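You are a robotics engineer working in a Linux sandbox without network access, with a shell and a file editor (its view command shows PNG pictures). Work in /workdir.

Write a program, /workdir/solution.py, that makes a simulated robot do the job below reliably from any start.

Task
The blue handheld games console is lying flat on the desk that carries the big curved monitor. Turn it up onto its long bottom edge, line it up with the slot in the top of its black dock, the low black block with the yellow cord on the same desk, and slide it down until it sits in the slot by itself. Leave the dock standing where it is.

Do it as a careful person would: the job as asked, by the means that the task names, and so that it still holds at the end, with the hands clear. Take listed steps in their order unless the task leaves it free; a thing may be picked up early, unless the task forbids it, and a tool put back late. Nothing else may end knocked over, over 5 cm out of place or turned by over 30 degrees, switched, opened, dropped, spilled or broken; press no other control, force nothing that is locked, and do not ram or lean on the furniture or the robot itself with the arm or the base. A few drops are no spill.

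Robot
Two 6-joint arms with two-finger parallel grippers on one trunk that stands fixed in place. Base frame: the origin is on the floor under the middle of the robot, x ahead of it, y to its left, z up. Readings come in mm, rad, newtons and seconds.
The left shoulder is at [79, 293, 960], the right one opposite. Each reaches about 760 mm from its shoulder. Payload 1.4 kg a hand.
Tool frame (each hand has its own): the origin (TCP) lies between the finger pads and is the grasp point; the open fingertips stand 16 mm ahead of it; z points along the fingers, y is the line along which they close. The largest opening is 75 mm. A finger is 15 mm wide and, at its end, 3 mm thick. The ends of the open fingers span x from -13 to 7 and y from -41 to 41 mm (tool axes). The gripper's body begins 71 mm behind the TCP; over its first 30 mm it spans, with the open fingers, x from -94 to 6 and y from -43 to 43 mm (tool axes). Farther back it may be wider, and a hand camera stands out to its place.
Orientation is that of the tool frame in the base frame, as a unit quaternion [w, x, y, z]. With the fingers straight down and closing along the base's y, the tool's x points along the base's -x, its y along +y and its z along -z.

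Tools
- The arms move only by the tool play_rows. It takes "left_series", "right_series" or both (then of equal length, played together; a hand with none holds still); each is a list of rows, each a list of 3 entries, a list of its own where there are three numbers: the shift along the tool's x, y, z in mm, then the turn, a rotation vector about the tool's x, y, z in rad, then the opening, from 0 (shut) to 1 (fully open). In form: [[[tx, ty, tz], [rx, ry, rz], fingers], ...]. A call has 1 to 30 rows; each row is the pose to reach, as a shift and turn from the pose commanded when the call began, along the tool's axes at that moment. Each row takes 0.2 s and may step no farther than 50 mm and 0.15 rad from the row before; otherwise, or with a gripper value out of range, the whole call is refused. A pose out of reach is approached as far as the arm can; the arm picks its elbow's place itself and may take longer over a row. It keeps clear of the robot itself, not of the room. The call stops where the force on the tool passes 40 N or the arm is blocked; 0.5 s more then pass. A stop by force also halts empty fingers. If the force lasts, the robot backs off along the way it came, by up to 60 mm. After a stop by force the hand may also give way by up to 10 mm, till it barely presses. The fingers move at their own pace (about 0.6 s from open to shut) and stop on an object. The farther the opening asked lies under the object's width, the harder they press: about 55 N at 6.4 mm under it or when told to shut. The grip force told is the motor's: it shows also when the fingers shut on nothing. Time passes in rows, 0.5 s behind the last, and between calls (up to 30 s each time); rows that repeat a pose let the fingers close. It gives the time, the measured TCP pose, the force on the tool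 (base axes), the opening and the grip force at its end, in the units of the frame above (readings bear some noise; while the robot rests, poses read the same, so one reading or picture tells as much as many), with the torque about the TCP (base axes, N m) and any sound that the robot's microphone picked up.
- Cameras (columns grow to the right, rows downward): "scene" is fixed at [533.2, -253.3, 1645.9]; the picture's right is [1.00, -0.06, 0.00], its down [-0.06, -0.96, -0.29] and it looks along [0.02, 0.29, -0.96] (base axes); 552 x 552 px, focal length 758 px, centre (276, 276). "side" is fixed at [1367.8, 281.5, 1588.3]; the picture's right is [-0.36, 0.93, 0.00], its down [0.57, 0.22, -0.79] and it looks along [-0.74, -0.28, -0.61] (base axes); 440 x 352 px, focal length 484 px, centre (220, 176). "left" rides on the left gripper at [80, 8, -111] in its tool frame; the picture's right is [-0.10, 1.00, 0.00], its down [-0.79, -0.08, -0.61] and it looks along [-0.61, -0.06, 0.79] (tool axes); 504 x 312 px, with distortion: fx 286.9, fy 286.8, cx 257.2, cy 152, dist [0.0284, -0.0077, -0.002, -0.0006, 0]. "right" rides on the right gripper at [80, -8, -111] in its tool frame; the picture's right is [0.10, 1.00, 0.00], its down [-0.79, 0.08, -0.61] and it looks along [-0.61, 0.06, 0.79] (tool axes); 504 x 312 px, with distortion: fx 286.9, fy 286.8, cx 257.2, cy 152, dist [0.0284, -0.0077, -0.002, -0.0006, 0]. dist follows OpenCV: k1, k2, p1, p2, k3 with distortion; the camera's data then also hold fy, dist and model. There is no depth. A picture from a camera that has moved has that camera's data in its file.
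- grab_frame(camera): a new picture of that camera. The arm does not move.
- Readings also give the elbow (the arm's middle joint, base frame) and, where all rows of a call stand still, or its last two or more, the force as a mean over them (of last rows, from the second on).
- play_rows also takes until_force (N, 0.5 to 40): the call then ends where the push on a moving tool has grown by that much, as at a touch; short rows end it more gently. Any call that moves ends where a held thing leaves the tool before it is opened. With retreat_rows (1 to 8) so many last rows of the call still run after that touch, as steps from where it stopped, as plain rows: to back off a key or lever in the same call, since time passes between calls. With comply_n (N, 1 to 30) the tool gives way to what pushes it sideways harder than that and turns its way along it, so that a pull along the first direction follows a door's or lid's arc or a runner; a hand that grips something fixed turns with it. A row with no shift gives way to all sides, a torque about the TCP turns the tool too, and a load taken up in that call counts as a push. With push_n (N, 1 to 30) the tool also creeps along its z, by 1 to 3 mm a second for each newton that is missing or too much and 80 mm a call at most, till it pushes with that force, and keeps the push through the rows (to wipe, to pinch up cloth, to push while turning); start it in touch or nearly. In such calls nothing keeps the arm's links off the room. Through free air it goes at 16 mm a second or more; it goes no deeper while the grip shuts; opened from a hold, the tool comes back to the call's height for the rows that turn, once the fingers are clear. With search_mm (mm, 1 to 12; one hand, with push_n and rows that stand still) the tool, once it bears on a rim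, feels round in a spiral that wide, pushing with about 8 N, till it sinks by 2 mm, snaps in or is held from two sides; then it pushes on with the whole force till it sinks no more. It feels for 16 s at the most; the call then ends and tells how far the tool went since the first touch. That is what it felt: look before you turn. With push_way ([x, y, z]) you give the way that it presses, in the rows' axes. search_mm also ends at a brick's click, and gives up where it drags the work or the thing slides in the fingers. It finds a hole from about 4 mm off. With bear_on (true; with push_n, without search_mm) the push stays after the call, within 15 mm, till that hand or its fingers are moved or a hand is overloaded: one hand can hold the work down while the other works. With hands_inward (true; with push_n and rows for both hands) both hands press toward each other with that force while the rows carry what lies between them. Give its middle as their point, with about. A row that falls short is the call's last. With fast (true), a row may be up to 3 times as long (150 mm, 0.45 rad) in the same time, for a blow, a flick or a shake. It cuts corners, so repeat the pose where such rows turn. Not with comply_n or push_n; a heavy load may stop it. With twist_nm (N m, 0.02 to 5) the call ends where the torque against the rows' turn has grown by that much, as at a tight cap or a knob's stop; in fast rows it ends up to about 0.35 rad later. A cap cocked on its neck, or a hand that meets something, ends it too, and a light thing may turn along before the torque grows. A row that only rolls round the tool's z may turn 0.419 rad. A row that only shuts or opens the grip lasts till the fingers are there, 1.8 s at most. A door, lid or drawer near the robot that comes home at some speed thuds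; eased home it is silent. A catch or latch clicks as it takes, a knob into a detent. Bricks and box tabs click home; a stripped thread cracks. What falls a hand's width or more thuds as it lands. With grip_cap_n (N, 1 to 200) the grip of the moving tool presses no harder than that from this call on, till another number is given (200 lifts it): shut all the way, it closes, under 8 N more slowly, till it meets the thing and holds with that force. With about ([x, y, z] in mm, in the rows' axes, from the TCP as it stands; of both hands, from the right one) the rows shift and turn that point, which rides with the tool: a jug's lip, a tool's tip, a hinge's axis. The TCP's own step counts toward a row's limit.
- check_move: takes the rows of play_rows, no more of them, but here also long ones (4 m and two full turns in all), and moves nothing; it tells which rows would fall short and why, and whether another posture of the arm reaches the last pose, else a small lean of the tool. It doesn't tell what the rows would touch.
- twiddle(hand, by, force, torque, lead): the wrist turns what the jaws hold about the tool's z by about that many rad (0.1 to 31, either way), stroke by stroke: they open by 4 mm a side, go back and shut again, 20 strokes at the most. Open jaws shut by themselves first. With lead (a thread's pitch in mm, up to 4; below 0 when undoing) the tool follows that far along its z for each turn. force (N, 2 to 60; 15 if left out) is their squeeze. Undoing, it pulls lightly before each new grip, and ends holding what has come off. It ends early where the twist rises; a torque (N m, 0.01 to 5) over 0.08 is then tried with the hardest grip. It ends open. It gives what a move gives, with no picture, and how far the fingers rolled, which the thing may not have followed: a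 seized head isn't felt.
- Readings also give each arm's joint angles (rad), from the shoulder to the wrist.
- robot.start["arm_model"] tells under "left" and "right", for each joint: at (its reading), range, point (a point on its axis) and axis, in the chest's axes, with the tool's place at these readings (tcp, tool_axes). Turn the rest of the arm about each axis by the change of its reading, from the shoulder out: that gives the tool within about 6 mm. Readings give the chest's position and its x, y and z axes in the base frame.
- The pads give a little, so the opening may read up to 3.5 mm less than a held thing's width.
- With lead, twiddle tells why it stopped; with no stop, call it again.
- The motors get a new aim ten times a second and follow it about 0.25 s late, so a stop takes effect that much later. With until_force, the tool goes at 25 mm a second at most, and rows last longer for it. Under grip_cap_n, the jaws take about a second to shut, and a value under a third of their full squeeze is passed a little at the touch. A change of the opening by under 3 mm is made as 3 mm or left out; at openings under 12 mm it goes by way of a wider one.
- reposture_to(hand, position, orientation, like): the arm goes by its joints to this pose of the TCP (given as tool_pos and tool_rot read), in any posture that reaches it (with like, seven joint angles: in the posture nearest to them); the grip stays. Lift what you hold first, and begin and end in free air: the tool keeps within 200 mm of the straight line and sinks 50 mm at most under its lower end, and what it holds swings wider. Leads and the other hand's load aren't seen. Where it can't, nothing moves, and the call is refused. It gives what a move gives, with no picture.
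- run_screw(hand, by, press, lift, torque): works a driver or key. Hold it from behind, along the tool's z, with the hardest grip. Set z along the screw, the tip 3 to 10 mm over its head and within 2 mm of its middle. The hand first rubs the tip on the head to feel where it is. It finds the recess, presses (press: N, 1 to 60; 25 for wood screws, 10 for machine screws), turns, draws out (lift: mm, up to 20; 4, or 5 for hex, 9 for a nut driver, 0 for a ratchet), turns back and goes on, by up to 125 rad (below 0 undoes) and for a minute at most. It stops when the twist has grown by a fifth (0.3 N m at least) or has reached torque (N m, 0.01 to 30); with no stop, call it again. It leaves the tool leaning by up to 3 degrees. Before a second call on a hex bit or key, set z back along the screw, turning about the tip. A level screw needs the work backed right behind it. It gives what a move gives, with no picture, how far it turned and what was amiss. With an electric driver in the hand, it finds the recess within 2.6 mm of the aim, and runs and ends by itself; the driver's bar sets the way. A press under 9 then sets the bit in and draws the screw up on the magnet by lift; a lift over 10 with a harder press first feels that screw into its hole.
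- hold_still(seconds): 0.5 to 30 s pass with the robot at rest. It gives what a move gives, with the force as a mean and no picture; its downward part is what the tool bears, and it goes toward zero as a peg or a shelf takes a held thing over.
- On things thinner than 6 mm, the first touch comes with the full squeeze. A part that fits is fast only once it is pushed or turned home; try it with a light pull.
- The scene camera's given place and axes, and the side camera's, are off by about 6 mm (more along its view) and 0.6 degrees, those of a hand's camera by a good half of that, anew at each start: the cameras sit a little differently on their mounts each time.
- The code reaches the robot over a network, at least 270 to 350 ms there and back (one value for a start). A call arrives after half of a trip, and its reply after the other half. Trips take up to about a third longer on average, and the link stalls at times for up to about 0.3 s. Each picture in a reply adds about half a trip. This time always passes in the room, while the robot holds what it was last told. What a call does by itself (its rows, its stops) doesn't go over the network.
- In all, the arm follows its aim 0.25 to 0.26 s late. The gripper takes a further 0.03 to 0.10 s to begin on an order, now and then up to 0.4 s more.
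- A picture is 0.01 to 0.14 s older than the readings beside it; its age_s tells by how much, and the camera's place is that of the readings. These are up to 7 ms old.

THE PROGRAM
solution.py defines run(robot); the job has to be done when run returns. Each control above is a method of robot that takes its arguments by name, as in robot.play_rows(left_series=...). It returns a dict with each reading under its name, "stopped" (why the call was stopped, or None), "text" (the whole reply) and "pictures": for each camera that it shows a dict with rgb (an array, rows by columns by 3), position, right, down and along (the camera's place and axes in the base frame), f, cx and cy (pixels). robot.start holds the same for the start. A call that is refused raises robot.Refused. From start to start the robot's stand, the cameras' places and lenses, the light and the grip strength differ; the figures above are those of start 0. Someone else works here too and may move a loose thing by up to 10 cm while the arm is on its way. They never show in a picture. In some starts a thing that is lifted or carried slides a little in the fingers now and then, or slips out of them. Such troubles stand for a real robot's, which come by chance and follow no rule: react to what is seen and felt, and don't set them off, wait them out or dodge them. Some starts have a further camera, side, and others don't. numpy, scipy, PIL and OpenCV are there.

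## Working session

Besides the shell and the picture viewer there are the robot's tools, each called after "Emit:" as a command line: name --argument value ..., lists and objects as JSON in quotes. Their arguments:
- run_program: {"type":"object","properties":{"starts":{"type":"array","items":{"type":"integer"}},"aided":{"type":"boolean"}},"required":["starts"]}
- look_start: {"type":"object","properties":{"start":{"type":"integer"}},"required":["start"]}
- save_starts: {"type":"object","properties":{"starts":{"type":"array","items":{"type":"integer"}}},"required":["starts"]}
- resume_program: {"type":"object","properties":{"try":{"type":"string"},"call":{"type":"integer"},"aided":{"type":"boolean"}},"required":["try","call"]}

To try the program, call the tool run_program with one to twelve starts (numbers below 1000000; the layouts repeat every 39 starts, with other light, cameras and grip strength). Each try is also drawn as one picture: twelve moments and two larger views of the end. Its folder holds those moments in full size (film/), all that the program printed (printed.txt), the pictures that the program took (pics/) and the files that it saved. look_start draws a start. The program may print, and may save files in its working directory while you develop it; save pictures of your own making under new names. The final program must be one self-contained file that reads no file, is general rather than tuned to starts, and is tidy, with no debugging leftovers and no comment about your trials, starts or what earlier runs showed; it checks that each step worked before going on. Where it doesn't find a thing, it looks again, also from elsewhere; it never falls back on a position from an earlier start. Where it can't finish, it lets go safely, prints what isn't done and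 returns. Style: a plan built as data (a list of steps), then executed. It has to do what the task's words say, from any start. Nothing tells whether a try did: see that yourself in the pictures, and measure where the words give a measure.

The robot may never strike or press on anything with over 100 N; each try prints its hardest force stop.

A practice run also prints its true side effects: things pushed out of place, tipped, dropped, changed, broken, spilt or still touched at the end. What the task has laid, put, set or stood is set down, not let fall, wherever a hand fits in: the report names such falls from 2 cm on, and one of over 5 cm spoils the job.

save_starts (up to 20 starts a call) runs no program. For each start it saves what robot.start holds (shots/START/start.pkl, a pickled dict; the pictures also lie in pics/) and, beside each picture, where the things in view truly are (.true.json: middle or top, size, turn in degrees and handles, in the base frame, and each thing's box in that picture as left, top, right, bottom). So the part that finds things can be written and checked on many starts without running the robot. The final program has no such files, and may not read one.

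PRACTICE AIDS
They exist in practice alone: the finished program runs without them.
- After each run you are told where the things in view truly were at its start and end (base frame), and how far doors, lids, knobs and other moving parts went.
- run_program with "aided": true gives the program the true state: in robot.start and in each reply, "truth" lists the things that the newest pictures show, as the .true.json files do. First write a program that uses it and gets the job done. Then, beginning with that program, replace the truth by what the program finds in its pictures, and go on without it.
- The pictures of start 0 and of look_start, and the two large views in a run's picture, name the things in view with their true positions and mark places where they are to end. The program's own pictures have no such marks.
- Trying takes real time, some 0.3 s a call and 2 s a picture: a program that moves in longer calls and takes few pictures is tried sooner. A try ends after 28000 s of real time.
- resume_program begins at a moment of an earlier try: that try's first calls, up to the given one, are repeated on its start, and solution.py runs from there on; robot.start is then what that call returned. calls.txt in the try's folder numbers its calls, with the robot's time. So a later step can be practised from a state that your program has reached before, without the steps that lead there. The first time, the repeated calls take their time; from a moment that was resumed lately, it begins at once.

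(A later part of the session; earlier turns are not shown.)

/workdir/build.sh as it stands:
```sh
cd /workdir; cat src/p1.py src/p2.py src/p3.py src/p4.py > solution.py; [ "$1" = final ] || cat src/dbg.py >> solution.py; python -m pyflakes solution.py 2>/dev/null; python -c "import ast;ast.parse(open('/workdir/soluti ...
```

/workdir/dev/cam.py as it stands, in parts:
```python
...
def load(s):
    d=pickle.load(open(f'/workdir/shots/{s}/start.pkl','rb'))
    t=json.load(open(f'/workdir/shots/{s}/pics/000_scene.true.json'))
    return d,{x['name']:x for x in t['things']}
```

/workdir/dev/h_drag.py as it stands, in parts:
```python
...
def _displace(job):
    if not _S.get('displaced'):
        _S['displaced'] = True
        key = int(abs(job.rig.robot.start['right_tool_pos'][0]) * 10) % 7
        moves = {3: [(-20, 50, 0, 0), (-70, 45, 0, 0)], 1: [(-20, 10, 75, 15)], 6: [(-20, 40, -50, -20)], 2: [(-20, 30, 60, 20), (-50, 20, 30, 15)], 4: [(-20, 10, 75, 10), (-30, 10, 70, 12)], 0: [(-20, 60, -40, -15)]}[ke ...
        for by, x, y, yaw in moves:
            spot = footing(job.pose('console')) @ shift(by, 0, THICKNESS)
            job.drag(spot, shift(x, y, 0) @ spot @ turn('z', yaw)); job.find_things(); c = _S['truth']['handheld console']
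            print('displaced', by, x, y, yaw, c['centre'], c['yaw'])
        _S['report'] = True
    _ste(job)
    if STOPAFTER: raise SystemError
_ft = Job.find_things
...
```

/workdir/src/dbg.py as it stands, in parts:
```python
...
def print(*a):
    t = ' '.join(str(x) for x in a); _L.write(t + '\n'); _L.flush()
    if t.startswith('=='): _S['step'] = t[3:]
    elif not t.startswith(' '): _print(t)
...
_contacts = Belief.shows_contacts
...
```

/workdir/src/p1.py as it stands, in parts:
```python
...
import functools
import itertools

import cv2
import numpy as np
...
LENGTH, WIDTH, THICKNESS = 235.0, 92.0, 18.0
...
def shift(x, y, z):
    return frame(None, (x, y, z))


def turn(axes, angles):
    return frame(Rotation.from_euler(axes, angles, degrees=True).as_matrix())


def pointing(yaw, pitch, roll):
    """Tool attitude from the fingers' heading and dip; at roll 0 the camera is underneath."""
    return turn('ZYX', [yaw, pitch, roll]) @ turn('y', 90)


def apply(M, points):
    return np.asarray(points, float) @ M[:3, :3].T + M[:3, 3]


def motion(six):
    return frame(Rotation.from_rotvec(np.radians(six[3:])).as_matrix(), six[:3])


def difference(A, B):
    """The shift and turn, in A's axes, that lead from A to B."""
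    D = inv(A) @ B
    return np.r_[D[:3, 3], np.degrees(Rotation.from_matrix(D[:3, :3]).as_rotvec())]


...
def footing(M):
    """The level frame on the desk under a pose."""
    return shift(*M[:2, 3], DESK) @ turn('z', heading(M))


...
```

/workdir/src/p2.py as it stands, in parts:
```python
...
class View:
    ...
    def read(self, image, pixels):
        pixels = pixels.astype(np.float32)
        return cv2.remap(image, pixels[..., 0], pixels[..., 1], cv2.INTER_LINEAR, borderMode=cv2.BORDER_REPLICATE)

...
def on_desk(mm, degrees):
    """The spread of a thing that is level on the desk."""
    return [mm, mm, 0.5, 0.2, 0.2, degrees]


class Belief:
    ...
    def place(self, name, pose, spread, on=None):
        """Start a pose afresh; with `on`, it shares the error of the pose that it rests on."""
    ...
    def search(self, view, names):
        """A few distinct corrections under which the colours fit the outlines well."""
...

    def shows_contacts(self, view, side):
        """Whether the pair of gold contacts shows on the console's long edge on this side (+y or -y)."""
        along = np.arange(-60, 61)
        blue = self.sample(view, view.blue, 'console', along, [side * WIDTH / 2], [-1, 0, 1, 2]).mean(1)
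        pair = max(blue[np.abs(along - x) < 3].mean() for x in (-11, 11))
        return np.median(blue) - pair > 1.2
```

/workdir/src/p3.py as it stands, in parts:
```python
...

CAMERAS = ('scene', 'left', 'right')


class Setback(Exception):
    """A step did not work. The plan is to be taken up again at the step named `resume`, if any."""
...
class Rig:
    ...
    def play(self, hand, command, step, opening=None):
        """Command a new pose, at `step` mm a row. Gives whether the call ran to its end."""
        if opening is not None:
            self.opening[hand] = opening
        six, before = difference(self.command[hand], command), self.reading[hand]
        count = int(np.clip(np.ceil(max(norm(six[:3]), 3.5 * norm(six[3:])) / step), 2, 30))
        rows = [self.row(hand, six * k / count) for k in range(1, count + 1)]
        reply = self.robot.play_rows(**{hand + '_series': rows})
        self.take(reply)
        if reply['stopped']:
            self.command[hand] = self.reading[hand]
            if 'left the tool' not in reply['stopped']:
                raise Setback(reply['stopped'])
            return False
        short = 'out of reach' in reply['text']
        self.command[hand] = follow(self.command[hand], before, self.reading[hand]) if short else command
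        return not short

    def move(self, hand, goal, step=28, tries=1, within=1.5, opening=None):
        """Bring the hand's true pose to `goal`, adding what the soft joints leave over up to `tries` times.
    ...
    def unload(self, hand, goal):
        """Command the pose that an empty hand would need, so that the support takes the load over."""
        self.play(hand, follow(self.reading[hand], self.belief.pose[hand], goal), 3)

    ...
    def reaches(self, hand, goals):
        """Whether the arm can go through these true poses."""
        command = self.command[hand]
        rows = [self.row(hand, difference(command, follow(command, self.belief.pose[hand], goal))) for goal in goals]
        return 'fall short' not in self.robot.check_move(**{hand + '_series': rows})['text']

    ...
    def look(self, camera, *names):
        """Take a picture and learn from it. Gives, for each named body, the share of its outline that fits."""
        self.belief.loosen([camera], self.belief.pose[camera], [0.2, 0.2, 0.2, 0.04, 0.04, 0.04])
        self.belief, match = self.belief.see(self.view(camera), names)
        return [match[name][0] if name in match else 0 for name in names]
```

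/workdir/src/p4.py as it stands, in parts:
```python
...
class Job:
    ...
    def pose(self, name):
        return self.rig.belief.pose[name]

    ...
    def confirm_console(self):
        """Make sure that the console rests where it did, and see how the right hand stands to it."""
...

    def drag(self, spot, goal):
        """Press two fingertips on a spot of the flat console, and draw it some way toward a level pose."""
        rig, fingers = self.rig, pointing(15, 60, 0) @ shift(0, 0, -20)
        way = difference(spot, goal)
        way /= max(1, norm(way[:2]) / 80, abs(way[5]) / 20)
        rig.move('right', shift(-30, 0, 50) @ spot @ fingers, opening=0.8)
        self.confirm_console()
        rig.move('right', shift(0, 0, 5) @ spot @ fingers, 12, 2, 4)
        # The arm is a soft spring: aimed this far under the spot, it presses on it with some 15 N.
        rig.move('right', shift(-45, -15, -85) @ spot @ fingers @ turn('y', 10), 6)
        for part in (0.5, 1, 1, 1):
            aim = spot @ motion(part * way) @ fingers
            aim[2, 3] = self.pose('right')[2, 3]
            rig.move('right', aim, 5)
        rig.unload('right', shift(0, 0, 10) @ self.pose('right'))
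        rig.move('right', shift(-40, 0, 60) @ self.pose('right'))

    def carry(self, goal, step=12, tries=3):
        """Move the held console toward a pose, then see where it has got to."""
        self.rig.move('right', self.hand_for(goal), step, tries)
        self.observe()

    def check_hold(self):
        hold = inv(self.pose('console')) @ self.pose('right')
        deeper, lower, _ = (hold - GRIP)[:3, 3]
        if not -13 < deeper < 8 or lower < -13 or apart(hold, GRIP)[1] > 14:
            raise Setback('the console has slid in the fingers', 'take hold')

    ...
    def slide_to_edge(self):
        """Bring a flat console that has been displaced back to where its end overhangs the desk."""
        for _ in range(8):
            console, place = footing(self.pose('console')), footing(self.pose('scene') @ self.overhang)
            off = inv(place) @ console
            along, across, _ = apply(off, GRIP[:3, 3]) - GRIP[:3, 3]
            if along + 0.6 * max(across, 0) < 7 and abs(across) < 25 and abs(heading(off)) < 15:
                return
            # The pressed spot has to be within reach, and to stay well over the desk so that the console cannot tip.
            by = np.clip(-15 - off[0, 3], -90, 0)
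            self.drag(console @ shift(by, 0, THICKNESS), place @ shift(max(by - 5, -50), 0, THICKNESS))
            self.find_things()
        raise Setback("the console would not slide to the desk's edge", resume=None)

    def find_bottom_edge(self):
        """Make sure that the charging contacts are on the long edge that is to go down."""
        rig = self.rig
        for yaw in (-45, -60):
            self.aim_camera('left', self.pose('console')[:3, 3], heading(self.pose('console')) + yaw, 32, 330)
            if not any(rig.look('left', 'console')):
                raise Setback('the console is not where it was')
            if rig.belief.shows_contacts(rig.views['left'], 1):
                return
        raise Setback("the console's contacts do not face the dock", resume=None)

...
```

```bash
cd /workdir && cp -r src old/src_021 && python - <<'E'
import re
p=open('src/p1.py').read()
p=p.replace("import itertools\n","import itertools\nimport re\n")
open('src/p1.py','w').write(p)

p=open('src/p3.py').read()
p=p.replace("CAMERAS = ('scene', 'left', 'right')\n\n\n","")
old=p[p.index("        six, before = difference(self.command[hand], command), self.reading[hand]\n"):p.index("        count = int(")]
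p=p.replace(old,"        six = difference(self.command[hand], command)\n")
old=p[p.index("        short = 'out of reach' in reply['text']"):p.index("        return not short")]
p=p.replace(old,"""        short = re.search(r'out of reach.*?\\(row (\\d+)', reply['text'])
        self.command[hand] = self.command[hand] @ motion(six * (int(short[1]) - 0.5) / count) if short else command
""")
open('src/p3.py','w').write(p)

p=open('src/p2.py').read()
p=p.replace('''    def shows_contacts(self, view, side):
        """Whether the pair of gold contacts shows on the console's long edge on this side (+y or -y)."""''','''    def shows_contacts(self, view):
        """Whether the pair of gold contacts shows on the long edge that is taken for the console's bottom."""''')
p=p.replace("[side * WIDTH / 2], [-1, 0, 1, 2]","[WIDTH / 2], [-1, 0, 1, 2]")
open('src/p2.py','w').write(p)

p=open('src/dbg.py').read()
p=p.replace("def shows_contacts(self, view, side):","def shows_contacts(self, view):").replace("[side * WIDTH / 2]","[WIDTH / 2]").replace("_contacts(self, view, side)","_contacts(self, view)")
open('src/dbg.py','w').write(p)

p=open('src/p4.py').read()
p=p.replace("shows_contacts(rig.views['left'], 1)","shows_contacts(rig.views['left'])")
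old=p[p.index("    def drag(self"):p.index("    def carry(self")]
new='''    def drag(self, by, goal):
        """Press two fingertips on the flat console, `by` along it from its middle, and draw that spot to a goal."""
        rig = self.rig

        def spot():
            return footing(self.pose('console')) @ shift(by, 0, THICKNESS)

        touches = [spot() @ pointing(15, pitch, 0) @ shift(0, 0, -20) for pitch in (60, 54, 48, 42)]
        touch = next((pose for pose in touches if rig.reaches('right', [shift(15, 10, 0) @ pose])), None)
        if touch is None:
            raise Setback('the console is out of reach', resume=None)
        rig.move('right', shift(-30, 0, 50) @ touch, opening=0.8)
        self.confirm_console()
        rig.move('right', shift(0, 0, 5) @ touch, 12, 2, 4)
        # The arm is a soft spring: aimed this far under the spot, it presses on it with some 15 N.
        rig.move('right', shift(-50, -15, -85) @ touch @ turn('y', 10), 6)
        for _ in range(8):
            way, before = difference(spot(), goal), self.pose('right')
            slipped = norm((apply(before, [0, 0, 20]) - spot()[:3, 3])[:2]) > 25
            if slipped or max(norm(way[:2]), abs(way[5])) < 5:
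                break
            way /= max(1, norm(way[:2]) / 35, abs(way[5]) / 6)
            rig.move('right', spot() @ motion(way) @ inv(spot()) @ before, 5)
            moved = shift(*(self.pose('right') - before)[:2, 3], 0) @ self.pose('console')
            rig.belief.place('console', moved, on_desk(8, 4), on='left')
            if not any(rig.look('left', 'console') + rig.look('right', 'console')):
                break
        rig.unload('right', shift(0, 0, 10) @ self.pose('right'))
        rig.move('right', shift(-40, 0, 60) @ self.pose('right'))

'''
p=p.replace(old,new)
p=p.replace("self.drag(console @ shift(by, 0, THICKNESS), place @","self.drag(by, place @")
p=p.replace('''    def check_hold(self):
''','''    def check_hold(self):
        """Have the console taken anew if it has slid so far that the fingers would meet the dock or lose it."""
''')
open('src/p4.py','w').write(p)

p=open('dev/h_drag.py').read()
p=p.replace("job.drag(spot, shift(x, y, 0)","job.drag(by, shift(x, y, 0)")
open('dev/h_drag.py','w').write(p)
E
grep -n "out of reach" -r runs/021_start1/calls.txt | head -3; grep -h -o "out of reach.\{0,120\}" -r runs/0*/calls.txt | head; sed -n 50,72p src/p3.py; sh build.sh; sed s/STOPAFTER/True/ dev/h_drag.py >> solution.py
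```

```text
            if mm > 0.3 or degrees > 0.1:
                belief.loosen(names, belief.pose[hand], np.repeat(
                    [min(0.8 + 0.03 * mm + 0.1 * degrees, 7), min(0.35 + 0.006 * mm + 0.05 * degrees, 2.5)], 3))

    def row(self, hand, six):
        return [six[:3].tolist(), np.radians(six[3:]).tolist(), self.opening[hand]]

    def play(self, hand, command, step, opening=None):
        """Command a new pose, at `step` mm a row. Gives whether the call ran to its end."""
        if opening is not None:
            self.opening[hand] = opening
        six = difference(self.command[hand], command)
        count = int(np.clip(np.ceil(max(norm(six[:3]), 3.5 * norm(six[3:])) / step), 2, 30))
        rows = [self.row(hand, six * k / count) for k in range(1, count + 1)]
        reply = self.robot.play_rows(**{hand + '_series': rows})
        self.take(reply)
        if reply['stopped']:
            self.command[hand] = self.reading[hand]
            if 'left the tool' not in reply['stopped']:
                raise Setback(reply['stopped'])
            return False
        short = re.search(r'out of reach.*?\(row (\d+)', reply['text'])
        self.command[hand] = self.command[hand] @ motion(six * (int(short[1]) - 0.5) / count) if short else command
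```

Emit:
run_program --starts '[0,1,2,3,8,9]' --aided true

```text
start 0: the program ran to its end; ended at 252 s after 150 calls; force stops 0; side effects: none; picture: runs/022_start0/film.png
truly, at the start (base frame, mm): handheld console middle [640.0, -166.0, 729.0], turned 0.0 degrees; console dock slot top [628.0, 85.0, 732.0], turned 28.0 degrees; console dock middle [628.0, 85.0, 770.0], turned 28.0 degrees; curved monitor power button middle [719.0, -11.0, 901.0], slid to -0.0 (shut 0.0, open 2.0)
truly, at the end (base frame, mm): handheld console middle [635.0, -169.0, 729.0], turned 0.0 degrees; console dock slot top [628.0, 85.0, 732.0], turned 28.0 degrees; console dock middle [628.0, 85.0, 770.0], turned 28.0 degrees; curved monitor power button middle [719.0, -11.0, 901.0], slid to -0.0 (shut 0.0, open 2.0)
truly, parts that move: curved monitor power button slides from 0 (shut) to 2 (open) mm: -0 at the start, -0 to -0 on the way, -0 at the end
displaced -20 50 0 0 [687.0, -163.0, 729.0] 0.0
displaced -70 45 0 0 [736.0, -159.0, 729.0] 1.0
now [679.0, -174.0, 729.0] -1.0
now [646.0, -165.0, 729.0] 1.0
now [635.0, -169.0, 729.0] 0.0

start 1: the program ran to its end; ended at 77 s after 48 calls; force stops 0; side effects: none; picture: runs/022_start1/film.png
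truly, at the start (base frame, mm): handheld console middle [640.0, -66.0, 729.0], turned 0.0 degrees; console dock slot top [628.0, 185.0, 732.0], turned 28.0 degrees; console dock middle [628.0, 185.0, 770.0], turned 28.0 degrees
truly, at the end (base frame, mm): handheld console middle [649.0, -14.0, 729.0], turned -10.0 degrees; console dock slot top [628.0, 185.0, 732.0], turned 28.0 degrees; curved monitor power button middle [719.0, 90.0, 901.0], slid to -0.0 (shut 0.0, open 2.0); console dock middle [628.0, 185.0, 770.0], turned 28.0 degrees
truly, parts that move: curved monitor power button slides from 0 (shut) to 2 (open) mm: -0 at the start, -0 to -0 on the way, -0 at the end
Could not slide it to the desk's edge: stopped in row 13 (right hand): the arm was blocked; the commanded pose is now the measured one.
Could not slide it to the desk's edge: the console is out of reach.
Not done: the console is not seated in its dock (the console is out of reach).

start 2: the program ran to its end; ended at 128 s after 80 calls; force stops 0; side effects: none; picture: runs/022_start2/film.png
truly, at the start (base frame, mm): handheld console middle [590.0, -116.0, 729.0], turned 0.0 degrees; console dock slot top [578.0, 135.0, 732.0], turned 28.0 degrees; console dock middle [578.0, 135.0, 770.0], turned 28.0 degrees; curved monitor power button middle [669.0, 39.0, 901.0], slid to -0.0 (shut 0.0, open 2.0)
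truly, at the end (base frame, mm): handheld console middle [584.0, -116.0, 729.0], turned 1.0 degrees; console dock slot top [578.0, 135.0, 732.0], turned 28.0 degrees; console dock middle [578.0, 135.0, 770.0], turned 28.0 degrees; curved monitor power button middle [669.0, 39.0, 901.0], slid to -0.0 (shut 0.0, open 2.0)
truly, parts that move: curved monitor power button slides from 0 (shut) to 2 (open) mm: -0 at the start, -0 to -0 on the way, -0 at the end
displaced -20 40 -50 -20 [627.0, -165.0, 729.0] 0.0
now [584.0, -116.0, 729.0] 1.0

start 3: the program ran to its end; ended at 271 s after 165 calls; force stops 0; side effects: none; picture: runs/022_start3/film.png
truly, at the start (base frame, mm): handheld console middle [640.0, -116.0, 729.0], turned 0.0 degrees; console dock slot top [628.0, 135.0, 732.0], turned 28.0 degrees; console dock middle [628.0, 135.0, 770.0], turned 28.0 degrees; curved monitor power button middle [719.0, 39.0, 901.0], slid to -0.0 (shut 0.0, open 2.0)
truly, at the end (base frame, mm): handheld console middle [636.0, -117.0, 729.0], turned 0.0 degrees; console dock slot top [628.0, 135.0, 732.0], turned 28.0 degrees; console dock middle [628.0, 135.0, 770.0], turned 28.0 degrees; curved monitor power button middle [720.0, 40.0, 901.0], slid to -0.0 (shut 0.0, open 2.0)
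truly, parts that move: curved monitor power button slides from 0 (shut) to 2 (open) mm: -0 at the start, -0 to -0 on the way, -0 at the end
displaced -20 30 60 20 [645.0, -66.0, 729.0] -8.0
displaced -50 20 30 15 [657.0, -55.0, 729.0] -18.0
now [672.0, -66.0, 729.0] -17.0
now [662.0, -126.0, 729.0] -1.0
now [636.0, -117.0, 729.0] 0.0

start 8: the program ran to its end; ended at 375 s after 244 calls; force stops 0; side effects: none; picture: runs/022_start8/film.png
truly, at the start (base frame, mm): handheld console middle [640.0, -166.0, 729.0], turned 0.0 degrees; console dock slot top [628.0, 85.0, 732.0], turned 28.0 degrees; console dock middle [628.0, 85.0, 770.0], turned 28.0 degrees
truly, at the end (base frame, mm): handheld console middle [639.0, -163.0, 729.0], turned 1.0 degrees; console dock slot top [628.0, 85.0, 732.0], turned 28.0 degrees; console dock middle [628.0, 85.0, 770.0], turned 28.0 degrees; curved monitor power button middle [720.0, -10.0, 901.0], slid to -0.0 (shut 0.0, open 2.0)
truly, parts that move: curved monitor power button slides from 0 (shut) to 2 (open) mm: -0 at the start, -0 to -0 on the way, -0 at the end
displaced -20 10 75 10 [636.0, -94.0, 729.0] -19.0
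displaced -30 10 70 12 [639.0, -72.0, 729.0] -33.0
now [674.0, -124.0, 729.0] -31.0
now [684.0, -156.0, 729.0] -25.0
now [683.0, -180.0, 729.0] -20.0
now [674.0, -182.0, 729.0] -17.0
now [639.0, -163.0, 729.0] 1.0

start 9: the program ran to its end; ended at 127 s after 85 calls; force stops 0; side effects: none; picture: runs/022_start9/film.png
truly, at the start (base frame, mm): handheld console middle [640.0, -66.0, 729.0], turned 0.0 degrees; console dock slot top [628.0, 185.0, 732.0], turned 28.0 degrees; console dock middle [628.0, 185.0, 770.0], turned 28.0 degrees; curved monitor power button middle [719.0, 89.0, 901.0], slid to -0.0 (shut 0.0, open 2.0)
truly, at the end (base frame, mm): handheld console middle [625.0, -73.0, 729.0], turned -1.0 degrees; console dock slot top [628.0, 185.0, 732.0], turned 28.0 degrees; console dock middle [628.0, 185.0, 770.0], turned 28.0 degrees; curved monitor power button middle [719.0, 89.0, 901.0], slid to -0.0 (shut 0.0, open 2.0)
truly, parts that move: curved monitor power button slides from 0 (shut) to 2 (open) mm: -0 at the start, -0 to -0 on the way, -0 at the end
displaced -20 60 -40 -15 [677.0, -87.0, 729.0] 1.0
now [625.0, -73.0, 729.0] -1.0
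```

```bash
cd /workdir && cut -c1-260 runs/022_start1/log.txt | sed -n 10,70p; grep -c SHORT runs/022_start*/log.txt
```

```text
   right at [ 405. -293.  862.] cmd [ -35.4  -96.4 -144.2] moved [ -31.3  -98.8 -139.3] off [ 0.8 -1.2  6.5] [-0.2 -0.6 -0.2] F [0.6, 1.0, 3.6] gap 75.1 q4 0.35 t 20.4   
== slide it to the desk's edge
   right at [580. -62. 805.] cmd [261.9 118.5 -59.6] moved [262.4 121.4 -57.5] off [1.4 1.6 8.6] [ 0.1 -1.5  0.7] F [-3.2, -2.9, -0.1] gap 59.9 q4 0.50 t 23.7   
  #0 scene cons:0.91/16 EST [-108.2 -226.1    9.2] ypr [-29.6  -0.   -0. ] grip [49.7  9.  78.4] [ 62.1  24.9 -65.8] TRUE [-107.2 -227.3    9. ] yaw -28 tilt 90 foot 0 dock [628.0, 185.0] 28.0
  #1 scene cons:0.92/15 EST [-108.9 -227.6    9.2] ypr [-28.1  -0.   -0. ] grip [49.4 12.3 78.5] [ 63.   23.7 -64.8] TRUE [-107.2 -227.3    9. ] yaw -28 tilt 90 foot 0 dock [628.0, 185.0] 28.0
  #2 right cons:0.88/77 EST [-108.9 -227.6    9.2] ypr [-28.1  -0.   -0. ] grip [50.2 14.4 76.7] [ 63.5  23.9 -64.9] TRUE [-107.2 -227.3    9. ] yaw -28 tilt 90 foot 0 dock [628.0, 185.0] 28.0
   right at [612. -66. 760.] cmd [ 24.6 -18.5 -45.4] moved [ 26.3 -18.  -44.2] off [3.1 2.1 9.8] [-0.1 -1.3  0. ] F [5.6, 3.5, -0.7] gap 59.9 q4 0.55 t 26.7   
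   right at [609. -65. 753.] cmd [-52.9   9.7 -91.2] moved [-2.1  1.4 -7.4] off [54.  -6.2 93.5] [ -2.7 -11.3  -0.3] F [-3.4, -0.8, 20.5] gap 59.9 q4 0.50 t 31.1   
   right at [630. -47. 754.] cmd [17.3 23.5  0. ] moved [27.1  6.4  1. ] off [ 63.8 -23.3  94.5] [ -3.5 -14.5  -2.6] F [2.0, -1.6, 17.1] gap 59.7 q4 0.52 t 33.1   
  #3 left  cons:0.81/31 EST [ -81.2 -223.9    9. ] ypr [-25.5   0.   -0. ] grip [77.7 14.6 26.2] [ 62.2  21.2 -67.5] TRUE [ -78.5 -224.4    9. ] yaw -25 tilt 90 foot 0 dock [628.0, 185.0] 28.0
  #4 right cons:0.74/77 EST [ -81.  -222.3    6.2] ypr [-25.    0.2   0.2] grip [79.  11.4 30.3] [ 62.   20.3 -66.8] TRUE [ -78.5 -224.4    9. ] yaw -25 tilt 90 foot 0 dock [628.0, 185.0] 28.0
   right at [634. -28. 755.] cmd [ 8.  27.6  0. ] moved [12.  15.   0.6] off [ 67.7 -35.8  95.1] [ -3.5 -15.3  -3.9] F [1.5, -5.8, 15.6] gap 59.7 q4 0.58 t 36.3   
  #5 left  cons:0.82/30 EST [ -71.1 -210.7    6.1] ypr [-25.    0.3   0.2] grip [79.5 15.4 30.9] [ 58.8  23.3 -69.7] TRUE [ -69.7 -212.1    9. ] yaw -25 tilt 90 foot 0 dock [628.0, 185.0] 28.0
  #6 right cons:0.70/76 EST [ -71.4 -209.6    6.2] ypr [-24.7   0.3   0.2] grip [80.9 13.2 30.3] [ 59.1  22.9 -69.4] TRUE [ -69.7 -212.1    9. ] yaw -25 tilt 90 foot 0 dock [628.0, 185.0] 28.0
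   right at [630.  -6. 755.] cmd [ 3.9 22.   0. ] moved [ 7.6 21.6  0.3] off [ 71.4 -36.2  95.4] [ -3.3 -16.3  -4.3] F [1.7, -5.5, 14.2] gap 59.7 q4 0.63 t 39.1   
  #7 left  cons:0.63/22 EST [ -71.3 -194.6    6.2] ypr [-30.4   0.3   0.2] grip [84.3 19.7 30.6] [ 51.7  31.  -75.8] TRUE [ -70.3 -198.2    9. ] yaw -33 tilt 90 foot 0 dock [628.0, 185.0] 28.0
  #8 right cons:0.80/101 EST [ -72.2 -195.9    6.2] ypr [-32.2   0.3   0.2] grip [84.2 20.4 30.4] [ 50.2  33.1 -77. ] TRUE [ -70.3 -198.2    9. ] yaw -33 tilt 90 foot 0 dock [628.0, 185.0] 28.0
   right at [630.   5. 756.] cmd [ 1.3  8.9 -0. ] moved [5.1 9.6 0.6] off [ 75.2 -35.5  96. ] [ -3.2 -17.5  -4.3] F [4.4, -4.1, 13.4] gap 59.7 q4 0.66 t 42.0   
  #9 left  cons:0.83/28 EST [ -73.2 -191.7    6.2] ypr [-35.1   0.3   0.1] grip [85.8 27.  31. ] [ 43.6  39.  -81.8] TRUE [ -71.9 -192.8    9. ] yaw -36 tilt 90 foot 0 dock [628.0, 185.0] 28.0
  #10 right cons:0.84/120 EST [ -72.3 -191.     6.4] ypr [-35.1   0.2   0.2] grip [85.7 25.  30.6] [ 43.7  39.3 -81.6] TRUE [ -71.9 -192.8    9. ] yaw -36 tilt 90 foot 0 dock [628.0, 185.0] 28.0
   right at [627.  14. 755.] cmd [0.8 6.5 0. ] moved [ 1.1  9.6 -0.4] off [ 75.5 -32.3  95.6] [ -2.8 -18.2  -3.8] F [-0.3, -4.6, 13.0] gap 59.7 q4 0.72 t 45.0   
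  #11 left  cons:0.84/29 EST [ -74.4 -186.4    6.4] ypr [-37.3   0.2   0.2] grip [84.8 30.  30.1] [ 37.1  45.4 -85.6] TRUE [ -73.6 -187.4    9. ] yaw -37 tilt 90 foot 0 dock [628.0, 185.0] 28.0
  #12 right cons:0.83/126 EST [ -74.1 -186.3    6.2] ypr [-37.2   0.2   0.2] grip [84.3 29.9 30.6] [ 37.4  45.2 -85.6] TRUE [ -73.6 -187.4    9. ] yaw -37 tilt 90 foot 0 dock [628.0, 185.0] 28.0
   right at [625.  14. 764.] cmd [ 75.5 -32.3 105.6] moved [-1.8  0.9  8.8] off [-1.8  0.9 -1.2] [-0.2  0.1  0.3] F [-1.8, -0.3, -0.5] gap 59.9 q4 0.77 t 52.9   
   right at [599.  15. 796.] cmd [-35.3  18.8  60. ] moved [-22.9  12.5  31.6] off [ 10.6  -5.4 -29.6] [-0.1  4.6  1.1] F [1.2, -1.0, -2.6] gap 59.9 q4 0.98 t 54.6   
   left at [394. 202. 993.] cmd [ 7.8 -3.3 -8.4] moved [ 2.2 -2.4 -9.8] off [-3.7  2.8  1.6] [ 0.3 -0.4 -0.5] F [-4.8, 0.6, -2.9] gap 75.1 q4 1.04 t 56.2   
   right at [ 539.  -98. 1010.] cmd [-276.2  -73.5  202.4] moved [-105.6  -71.5  214.5] off [0. 0. 0.] [0. 0. 0.] F [0.8, -0.5, 0.6] gap 75.1 q4 1.55 t 60.1 STOP stopped in row 13 (right hand): the arm was blocked; the commanded pose is now the measured one  
Could not slide it to the desk's edge: stopped in row 13 (right hand): the arm was blocked; the commanded pose is now the measured one.
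== set it down
== clear the hands
   left at [341. 333. 919.] cmd [ 13.6 142.  -78.8] moved [ 15.  140.6 -74.7] off [-2.4  1.6  5.9] [-0.1 -0.6 -0.9] F [3.5, -0.7, 1.5] gap 0.0 q4 0.92 t 62.2   
   right at [ 539.  -98. 1010.] cmd [-213.4 -103.9 -152.2] moved [ 0.   0.  -0.1] off [9.7 4.7 6.9] [ 0.1  0.2 -0.4] F [-0.8, -0.8, -0.7] gap 75.1 q4 1.55 t 63.2  SHORT (row 1: joint 3, 4 at its end (1 is at the shoulder); short by 25.0 mm and 0.017 rad) 
== find the console and the dock
   left at [400. 203. 990.] cmd [  -9.5 -142.    76. ] moved [  -8.8 -142.4   71.3] off [ 0.7 -0.4 -4.7] [0.1 0.  0.8] F [-5.8, 2.2, -3.9] gap 74.8 q4 1.01 t 65.6   
   right at [ 539.  -98. 1010.] cmd [-170.6   -2.1  -12.2] moved [-0.  -0.1 -0.1] off [12.1  0.1  0.9] [ 0.  -0.5  0.1] F [-0.6, -0.5, -1.2] gap 75.1 q4 1.55 t 66.6  SHORT (row 1: joint 3, 4 at its end (1 is at the shoulder); short by 25.0 mm and 0.017 rad) 
 find4 console [648.2 -18.  729. ] -9 up 1.0 [0.85, 0.89, 0.9]  TRUE [ -74.9 -185.6    9. ] yaw -38 tilt 90 foot 0 dock [628.0, 185.0] 28.0 cpu 2.0
 find5 dock [626.7 181.1 720. ] 28 up 1.0 [0.83, 0.84, 0.94] EST [ -76.6 -186.6    9.1] ypr [-37.8  -0.   -0. ] grip [ 14.9 -92.1 283.6] [ 56.8  39.4 -71.6] TRUE [ -74.9 -185.6    9. ] yaw -38 tilt 90 foot 0 dock [628.0, 185.0] 28.0 cpu 2.0
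   right at [ 539.  -98. 1010.] cmd [-212.3 -105.9 -152.6] moved [0. 0. 0.] off [21.8  4.9  7.8] [ 0.1 -0.2 -0.2] F [-0.5, 0.0, -1.0] gap 75.1 q4 1.55 t 72.5  SHORT (row 1: joint 3, 4 at its end (1 is at the shoulder); short by 26.0 mm and 0.017 rad) 
== slide it to the desk's edge
Could not slide it to the desk's edge: the console is out of reach.
== set it down
== clear the hands
   left at [340. 335. 917.] cmd [  9.  144.3 -75.9] moved [  8.5 144.5 -73.3] off [ 0.3 -0.6 -1.7] [0.1 0.6 0.5] F [4.7, -0.1, 2.7] gap 0.0 q4 0.94 t 75.7   
   right at [ 539.  -98. 1010.] cmd [-212.4 -106.  -152.7] moved [-0.  -0.1 -0.1] off [31.4  9.7 14.8] [ 0.2 -0.  -0.6] F [-0.9, -1.0, -0.8] gap 75.1 q4 1.55 t 76.7  SHORT (row 1: joint 3, 4 at its end (1 is at the shoulder); short by 25.0 mm and 0.017 rad) 
Not done: the console is not seated in its dock (the console is out of reach).
runs/022_start0/log.txt:0
runs/022_start1/log.txt:4
runs/022_start2/log.txt:0
runs/022_start3/log.txt:0
runs/022_start8/log.txt:0
runs/022_start9/log.txt:5
```

View /workdir/runs/022_start1/film.png

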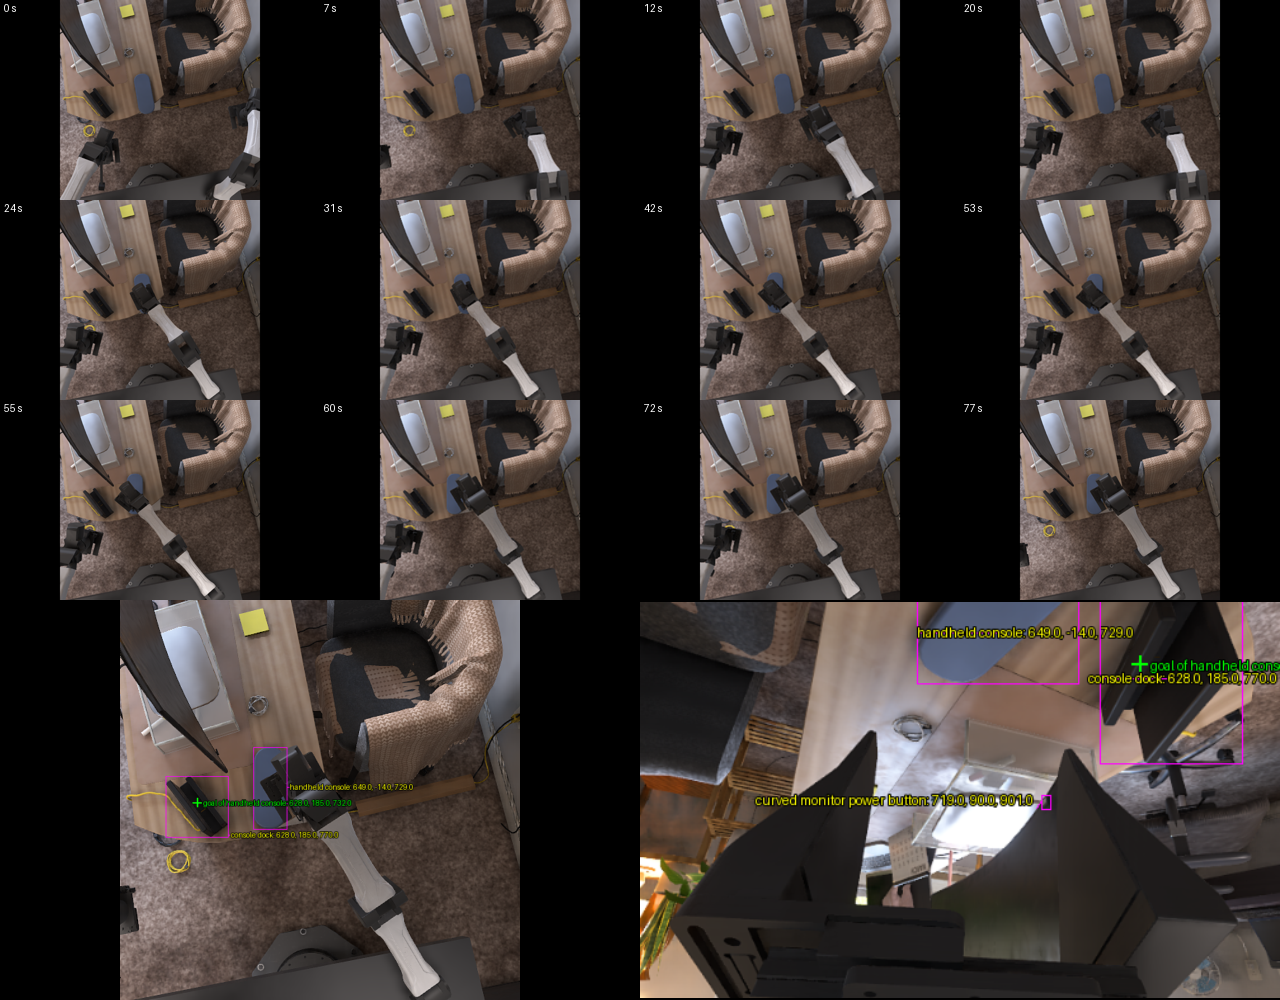

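```bash
cd /workdir && for r in 013 014 015 016 017 018 020 022; do for d in runs/${r}_start*; do awk -v d=$d '/^==/{s=$0} /SHORT|STOP/{i=index($0,"SHORT"); if(!i) i=index($0,"STOP"); print d, s, $1,$3,$4,$5,$6, substr($0,i,110)}' $d/log.txt; done; done | cut -c1-230; cat runs/017_start40/calls.txt | head -20; python - <<'E'
import pickle,glob
s=pickle.load(open(sorted(glob.glob('/workdir/shots/*/start.pkl'))[0],'rb'))
for j in s['arm_model']['right']['joints'] if 'joints' in s['arm_model']['right'] else [s['arm_model']['right']]: print(j)
print({k:v for k,v in s['arm_model']['right'].items() if k!='joints'}); print(s['right_joint angles'])
E
```

```text
runs/014_start26 == take hold right [ 486. -119. 728.] STOP stopped in row 4 (right hand): the held thing left the tool; the commanded pose is now the measured one  
runs/015_start10 == take hold right [ 480. -120. 738.] STOP stopped in row 7 (right hand): the held thing left the tool; the commanded pose is now the measured one  
runs/015_start2 == take hold right [ 477. -116. 748.] STOP stopped in row 4 (right hand): the held thing left the tool; the commanded pose is now the measured one  
runs/016_start2 == take hold right [ 478. -115. 749.] STOP stopped in row 4 (right hand): the held thing left the tool; the commanded pose is now the measured one  
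runs/020_start2 == take hold right [ 476. -134. 748.] STOP stopped in row 4 (right hand): the held thing left the tool; the commanded pose is now the measured one  
runs/022_start1 == slide it to the desk's edge right [ 539. -98. 1010.] STOP stopped in row 13 (right hand): the arm was blocked; the commanded pose is now the measured one  
runs/022_start1 == clear the hands right [ 539. -98. 1010.] SHORT (row 1: joint 3, 4 at its end (1 is at the shoulder); short by 25.0 mm and 0.017 rad) 
runs/022_start1 == find the console and the dock right [ 539. -98. 1010.] SHORT (row 1: joint 3, 4 at its end (1 is at the shoulder); short by 25.0 mm and 0.017 rad) 
runs/022_start1 == find the console and the dock right [ 539. -98. 1010.] SHORT (row 1: joint 3, 4 at its end (1 is at the shoulder); short by 26.0 mm and 0.017 rad) 
runs/022_start1 == clear the hands right [ 539. -98. 1010.] SHORT (row 1: joint 3, 4 at its end (1 is at the shoulder); short by 25.0 mm and 0.017 rad) 
runs/022_start9 == slide it to the desk's edge right [660. -80. 763.] cmd SHORT (row 1: the arm is stretched; short by 4.0 mm and 0.017 rad) 
runs/022_start9 == slide it to the desk's edge right [660. -79. 762.] cmd SHORT (row 2: the arm is stretched; short by 5.0 mm and 0.017 rad) 
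runs/022_start9 == slide it to the desk's edge right [662. -83. 759.] cmd SHORT (row 2: the arm is stretched; short by 5.0 mm and 0.017 rad) 
runs/022_start9 == slide it to the desk's edge right [667. -93. 763.] cmd SHORT (row 2: the arm is stretched; short by 4.0 mm and 0.017 rad) 
runs/022_start9 == slide it to the desk's edge right [666. -93. 763.] cmd SHORT (row 2: the arm is stretched; short by 4.0 mm and 0.017 rad) 
1 3.9 s play_rows
2 6.5 s play_rows
3 6.8 s grab_frame
4 8.8 s grab_frame
5 13.5 s play_rows
6 13.8 s grab_frame
7 16.9 s play_rows
8 17.2 s grab_frame
9 17.8 s grab_frame
10 20.8 s play_rows
11 21.1 s grab_frame
12 21.8 s grab_frame
13 22.4 s check_move
14 24.2 s play_rows
15 24.6 s grab_frame
16 25.1 s grab_frame
17 27.6 s play_rows
18 28.9 s play_rows
19 29.2 s grab_frame
20 30.7 s play_rows
{'at': [0.43267, 0.08988, 0.0, 1.62159, 1.42262, 1.56364, 0.43459], 'range': [[-2.58309, 3.01942], [-1.53589, 2.05949], [0.0, 0.0], [0.03491, 3.05433], [-1.53589, 1.53589], [0.03491, 3.10669], [-2.05949, 2.05949]], 'point': [[60.0, -300.0, -40.9], [78.1, -291.6, 0.0], [78.1, -291.6, 0.0], [99.7, -281.7, 262.9], [327.5, -176.4, 288.0], [363.9, -159.7, 214.3], [328.2, -175.9, 178.7]], 'axis': [[0.0, 0.0, 1.0], [-0.4193, 0.9079, 0.0], [0.0, 0.0, 0.0], [-0.4193, 0.9079, 0.0], [-0.4193, 0.9079, 0.0], [-0.9078, -0.4193, -0.0074], [0.0038, 0.0096, -0.9999]], 'slides': [False, False, False, False, False, False, False], 'tcp': [284.7, -174.5, 47.5], 'tool_axes': [[-1.0, 0.0019, -0.0038], [0.0019, 1.0, 0.0096], [0.0038, 0.0096, -0.9999]]}
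{'at': [0.43267, 0.08988, 0.0, 1.62159, 1.42262, 1.56364, 0.43459], 'range': [[-2.58309, 3.01942], [-1.53589, 2.05949], [0.0, 0.0], [0.03491, 3.05433], [-1.53589, 1.53589], [0.03491, 3.10669], [-2.05949, 2.05949]], 'point': [[60.0, -300.0, -40.9], [78.1, -291.6, 0.0], [78.1, -291.6, 0.0], [99.7, -281.7, 262.9], [327.5, -176.4, 288.0], [363.9, -159.7, 214.3], [328.2, -175.9, 178.7]], 'axis': [[0.0, 0.0, 1.0], [-0.4193, 0.9079, 0.0], [0.0, 0.0, 0.0], [-0.4193, 0.9079, 0.0], [-0.4193, 0.9079, 0.0], [-0.9078, -0.4193, -0.0074], [0.0038, 0.0096, -0.9999]], 'slides': [False, False, False, False, False, False, False], 'tcp': [284.7, -174.5, 47.5], 'tool_axes': [[-1.0, 0.0019, -0.0038], [0.0019, 1.0, 0.0096], [0.0038, 0.0096, -0.9999]]}
[0.433, 0.089, 0.0, 1.621, 1.422, 1.564, 0.435]
```

```bash
cd /workdir && python - <<'E'
p=open('src/p4.py').read()
old=p[p.index("        touches = [spot()"):p.index("        rig.move('right', shift(-30, 0, 50) @ touch")]
new='''        # The steeper the fingers, the better they press, but the elbow must not straighten under the load.
        slants = [pointing(15, pitch, 0) @ shift(0, 0, -20) for pitch in (60, 54, 48, 43)]
        touch = next((spot() @ slant for slant in slants
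                      if rig.reaches('right', [shift(30, 15, 0) @ end @ slant for end in (spot(), goal)])), None)
        if touch is None:
            raise Setback('the console is out of reach', resume=None)
'''
p=p.replace(old,new)
open('src/p4.py','w').write(p)
E
sh build.sh; sed s/STOPAFTER/False/ dev/h_drag.py >> solution.py
```

```text
(no output)
```

Emit:
run_program --starts '[1,2,3,9]' --aided true

```text
start 1: the program ran to its end; ended at 143 s after 111 calls; force stops 0; side effects: none; picture: runs/023_start1/film.png
truly, at the start (base frame, mm): handheld console middle [640.0, -66.0, 729.0], turned 0.0 degrees; console dock slot top [628.0, 185.0, 732.0], turned 28.0 degrees; console dock middle [628.0, 185.0, 770.0], turned 28.0 degrees
truly, at the end (base frame, mm): handheld console middle [624.0, 184.0, 778.0], turned 28.0 degrees; console dock slot top [628.0, 185.0, 732.0], turned 28.0 degrees; console dock middle [628.0, 185.0, 770.0], turned 28.0 degrees
truly, parts that move: curved monitor power button slides from 0 (shut) to 2 (open) mm: -0 at the start, -0 to -0 on the way, -0 at the end
displaced -20 10 75 15 [640.0, -66.0, 729.0] 0.0
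Done: the console sits in its dock.

start 2: the program ran to its end; ended at 223 s after 170 calls; force stops 0; side effects: none; picture: runs/023_start2/film.png
truly, at the start (base frame, mm): handheld console middle [590.0, -116.0, 729.0], turned 0.0 degrees; console dock slot top [578.0, 135.0, 732.0], turned 28.0 degrees; console dock middle [578.0, 135.0, 770.0], turned 28.0 degrees; curved monitor power button middle [669.0, 39.0, 901.0], slid to -0.0 (shut 0.0, open 2.0)
truly, at the end (base frame, mm): handheld console middle [573.0, 133.0, 778.0], turned 28.0 degrees; console dock slot top [578.0, 135.0, 732.0], turned 28.0 degrees; console dock middle [578.0, 135.0, 770.0], turned 28.0 degrees; curved monitor power button middle [669.0, 39.0, 901.0], slid to -0.0 (shut 0.0, open 2.0)
truly, parts that move: curved monitor power button slides from 0 (shut) to 2 (open) mm: -0 at the start, -0 to -0 on the way, -0 at the end
displaced -20 40 -50 -20 [629.0, -162.0, 729.0] 1.0
now [589.0, -116.0, 729.0] 0.0
Done: the console sits in its dock.

start 3: the program ran to its end; ended at 257 s after 180 calls; force stops 0; side effects: none; picture: runs/023_start3/film.png
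truly, at the start (base frame, mm): handheld console middle [640.0, -116.0, 729.0], turned 0.0 degrees; console dock slot top [628.0, 135.0, 732.0], turned 28.0 degrees; console dock middle [628.0, 135.0, 770.0], turned 28.0 degrees; curved monitor power button middle [719.0, 39.0, 901.0], slid to -0.0 (shut 0.0, open 2.0)
truly, at the end (base frame, mm): handheld console middle [624.0, 132.0, 778.0], turned 28.0 degrees; console dock slot top [628.0, 135.0, 732.0], turned 28.0 degrees; console dock middle [628.0, 135.0, 770.0], turned 28.0 degrees; curved monitor power button middle [719.0, 39.0, 901.0], slid to -0.0 (shut 0.0, open 2.0); coiled earphone lead middle [900.0, -70.0, 724.0], turned 117.0 degrees; round marker middle [901.0, 225.0, 729.0], turned -60.0 degrees
truly, parts that move: curved monitor power button slides from 0 (shut) to 2 (open) mm: -0 at the start, -0 to -0 on the way, -0 at the end
displaced -20 30 60 20 [650.0, -114.0, 729.0] 1.0
displaced -50 20 30 15 [657.0, -80.0, 729.0] 1.0
now [620.0, -119.0, 729.0] 0.0
Done: the console sits in its dock.

start 9: the program ran to its end; ended at 145 s after 111 calls; force stops 0; side effects: none; picture: runs/023_start9/film.png
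truly, at the start (base frame, mm): handheld console middle [640.0, -66.0, 729.0], turned 0.0 degrees; console dock slot top [628.0, 185.0, 732.0], turned 28.0 degrees; console dock middle [628.0, 185.0, 770.0], turned 28.0 degrees; curved monitor power button middle [719.0, 89.0, 901.0], slid to -0.0 (shut 0.0, open 2.0)
truly, at the end (base frame, mm): handheld console middle [627.0, 187.0, 778.0], turned 29.0 degrees; console dock slot top [628.0, 185.0, 732.0], turned 28.0 degrees; console dock middle [628.0, 185.0, 770.0], turned 28.0 degrees; curved monitor power button middle [719.0, 89.0, 901.0], slid to -0.0 (shut 0.0, open 2.0)
truly, parts that move: curved monitor power button slides from 0 (shut) to 2 (open) mm: -0 at the start, -0 to -0 on the way, -0 at the end
displaced -20 60 -40 -15 [640.0, -66.0, 729.0] 0.0
Done: the console sits in its dock.
```

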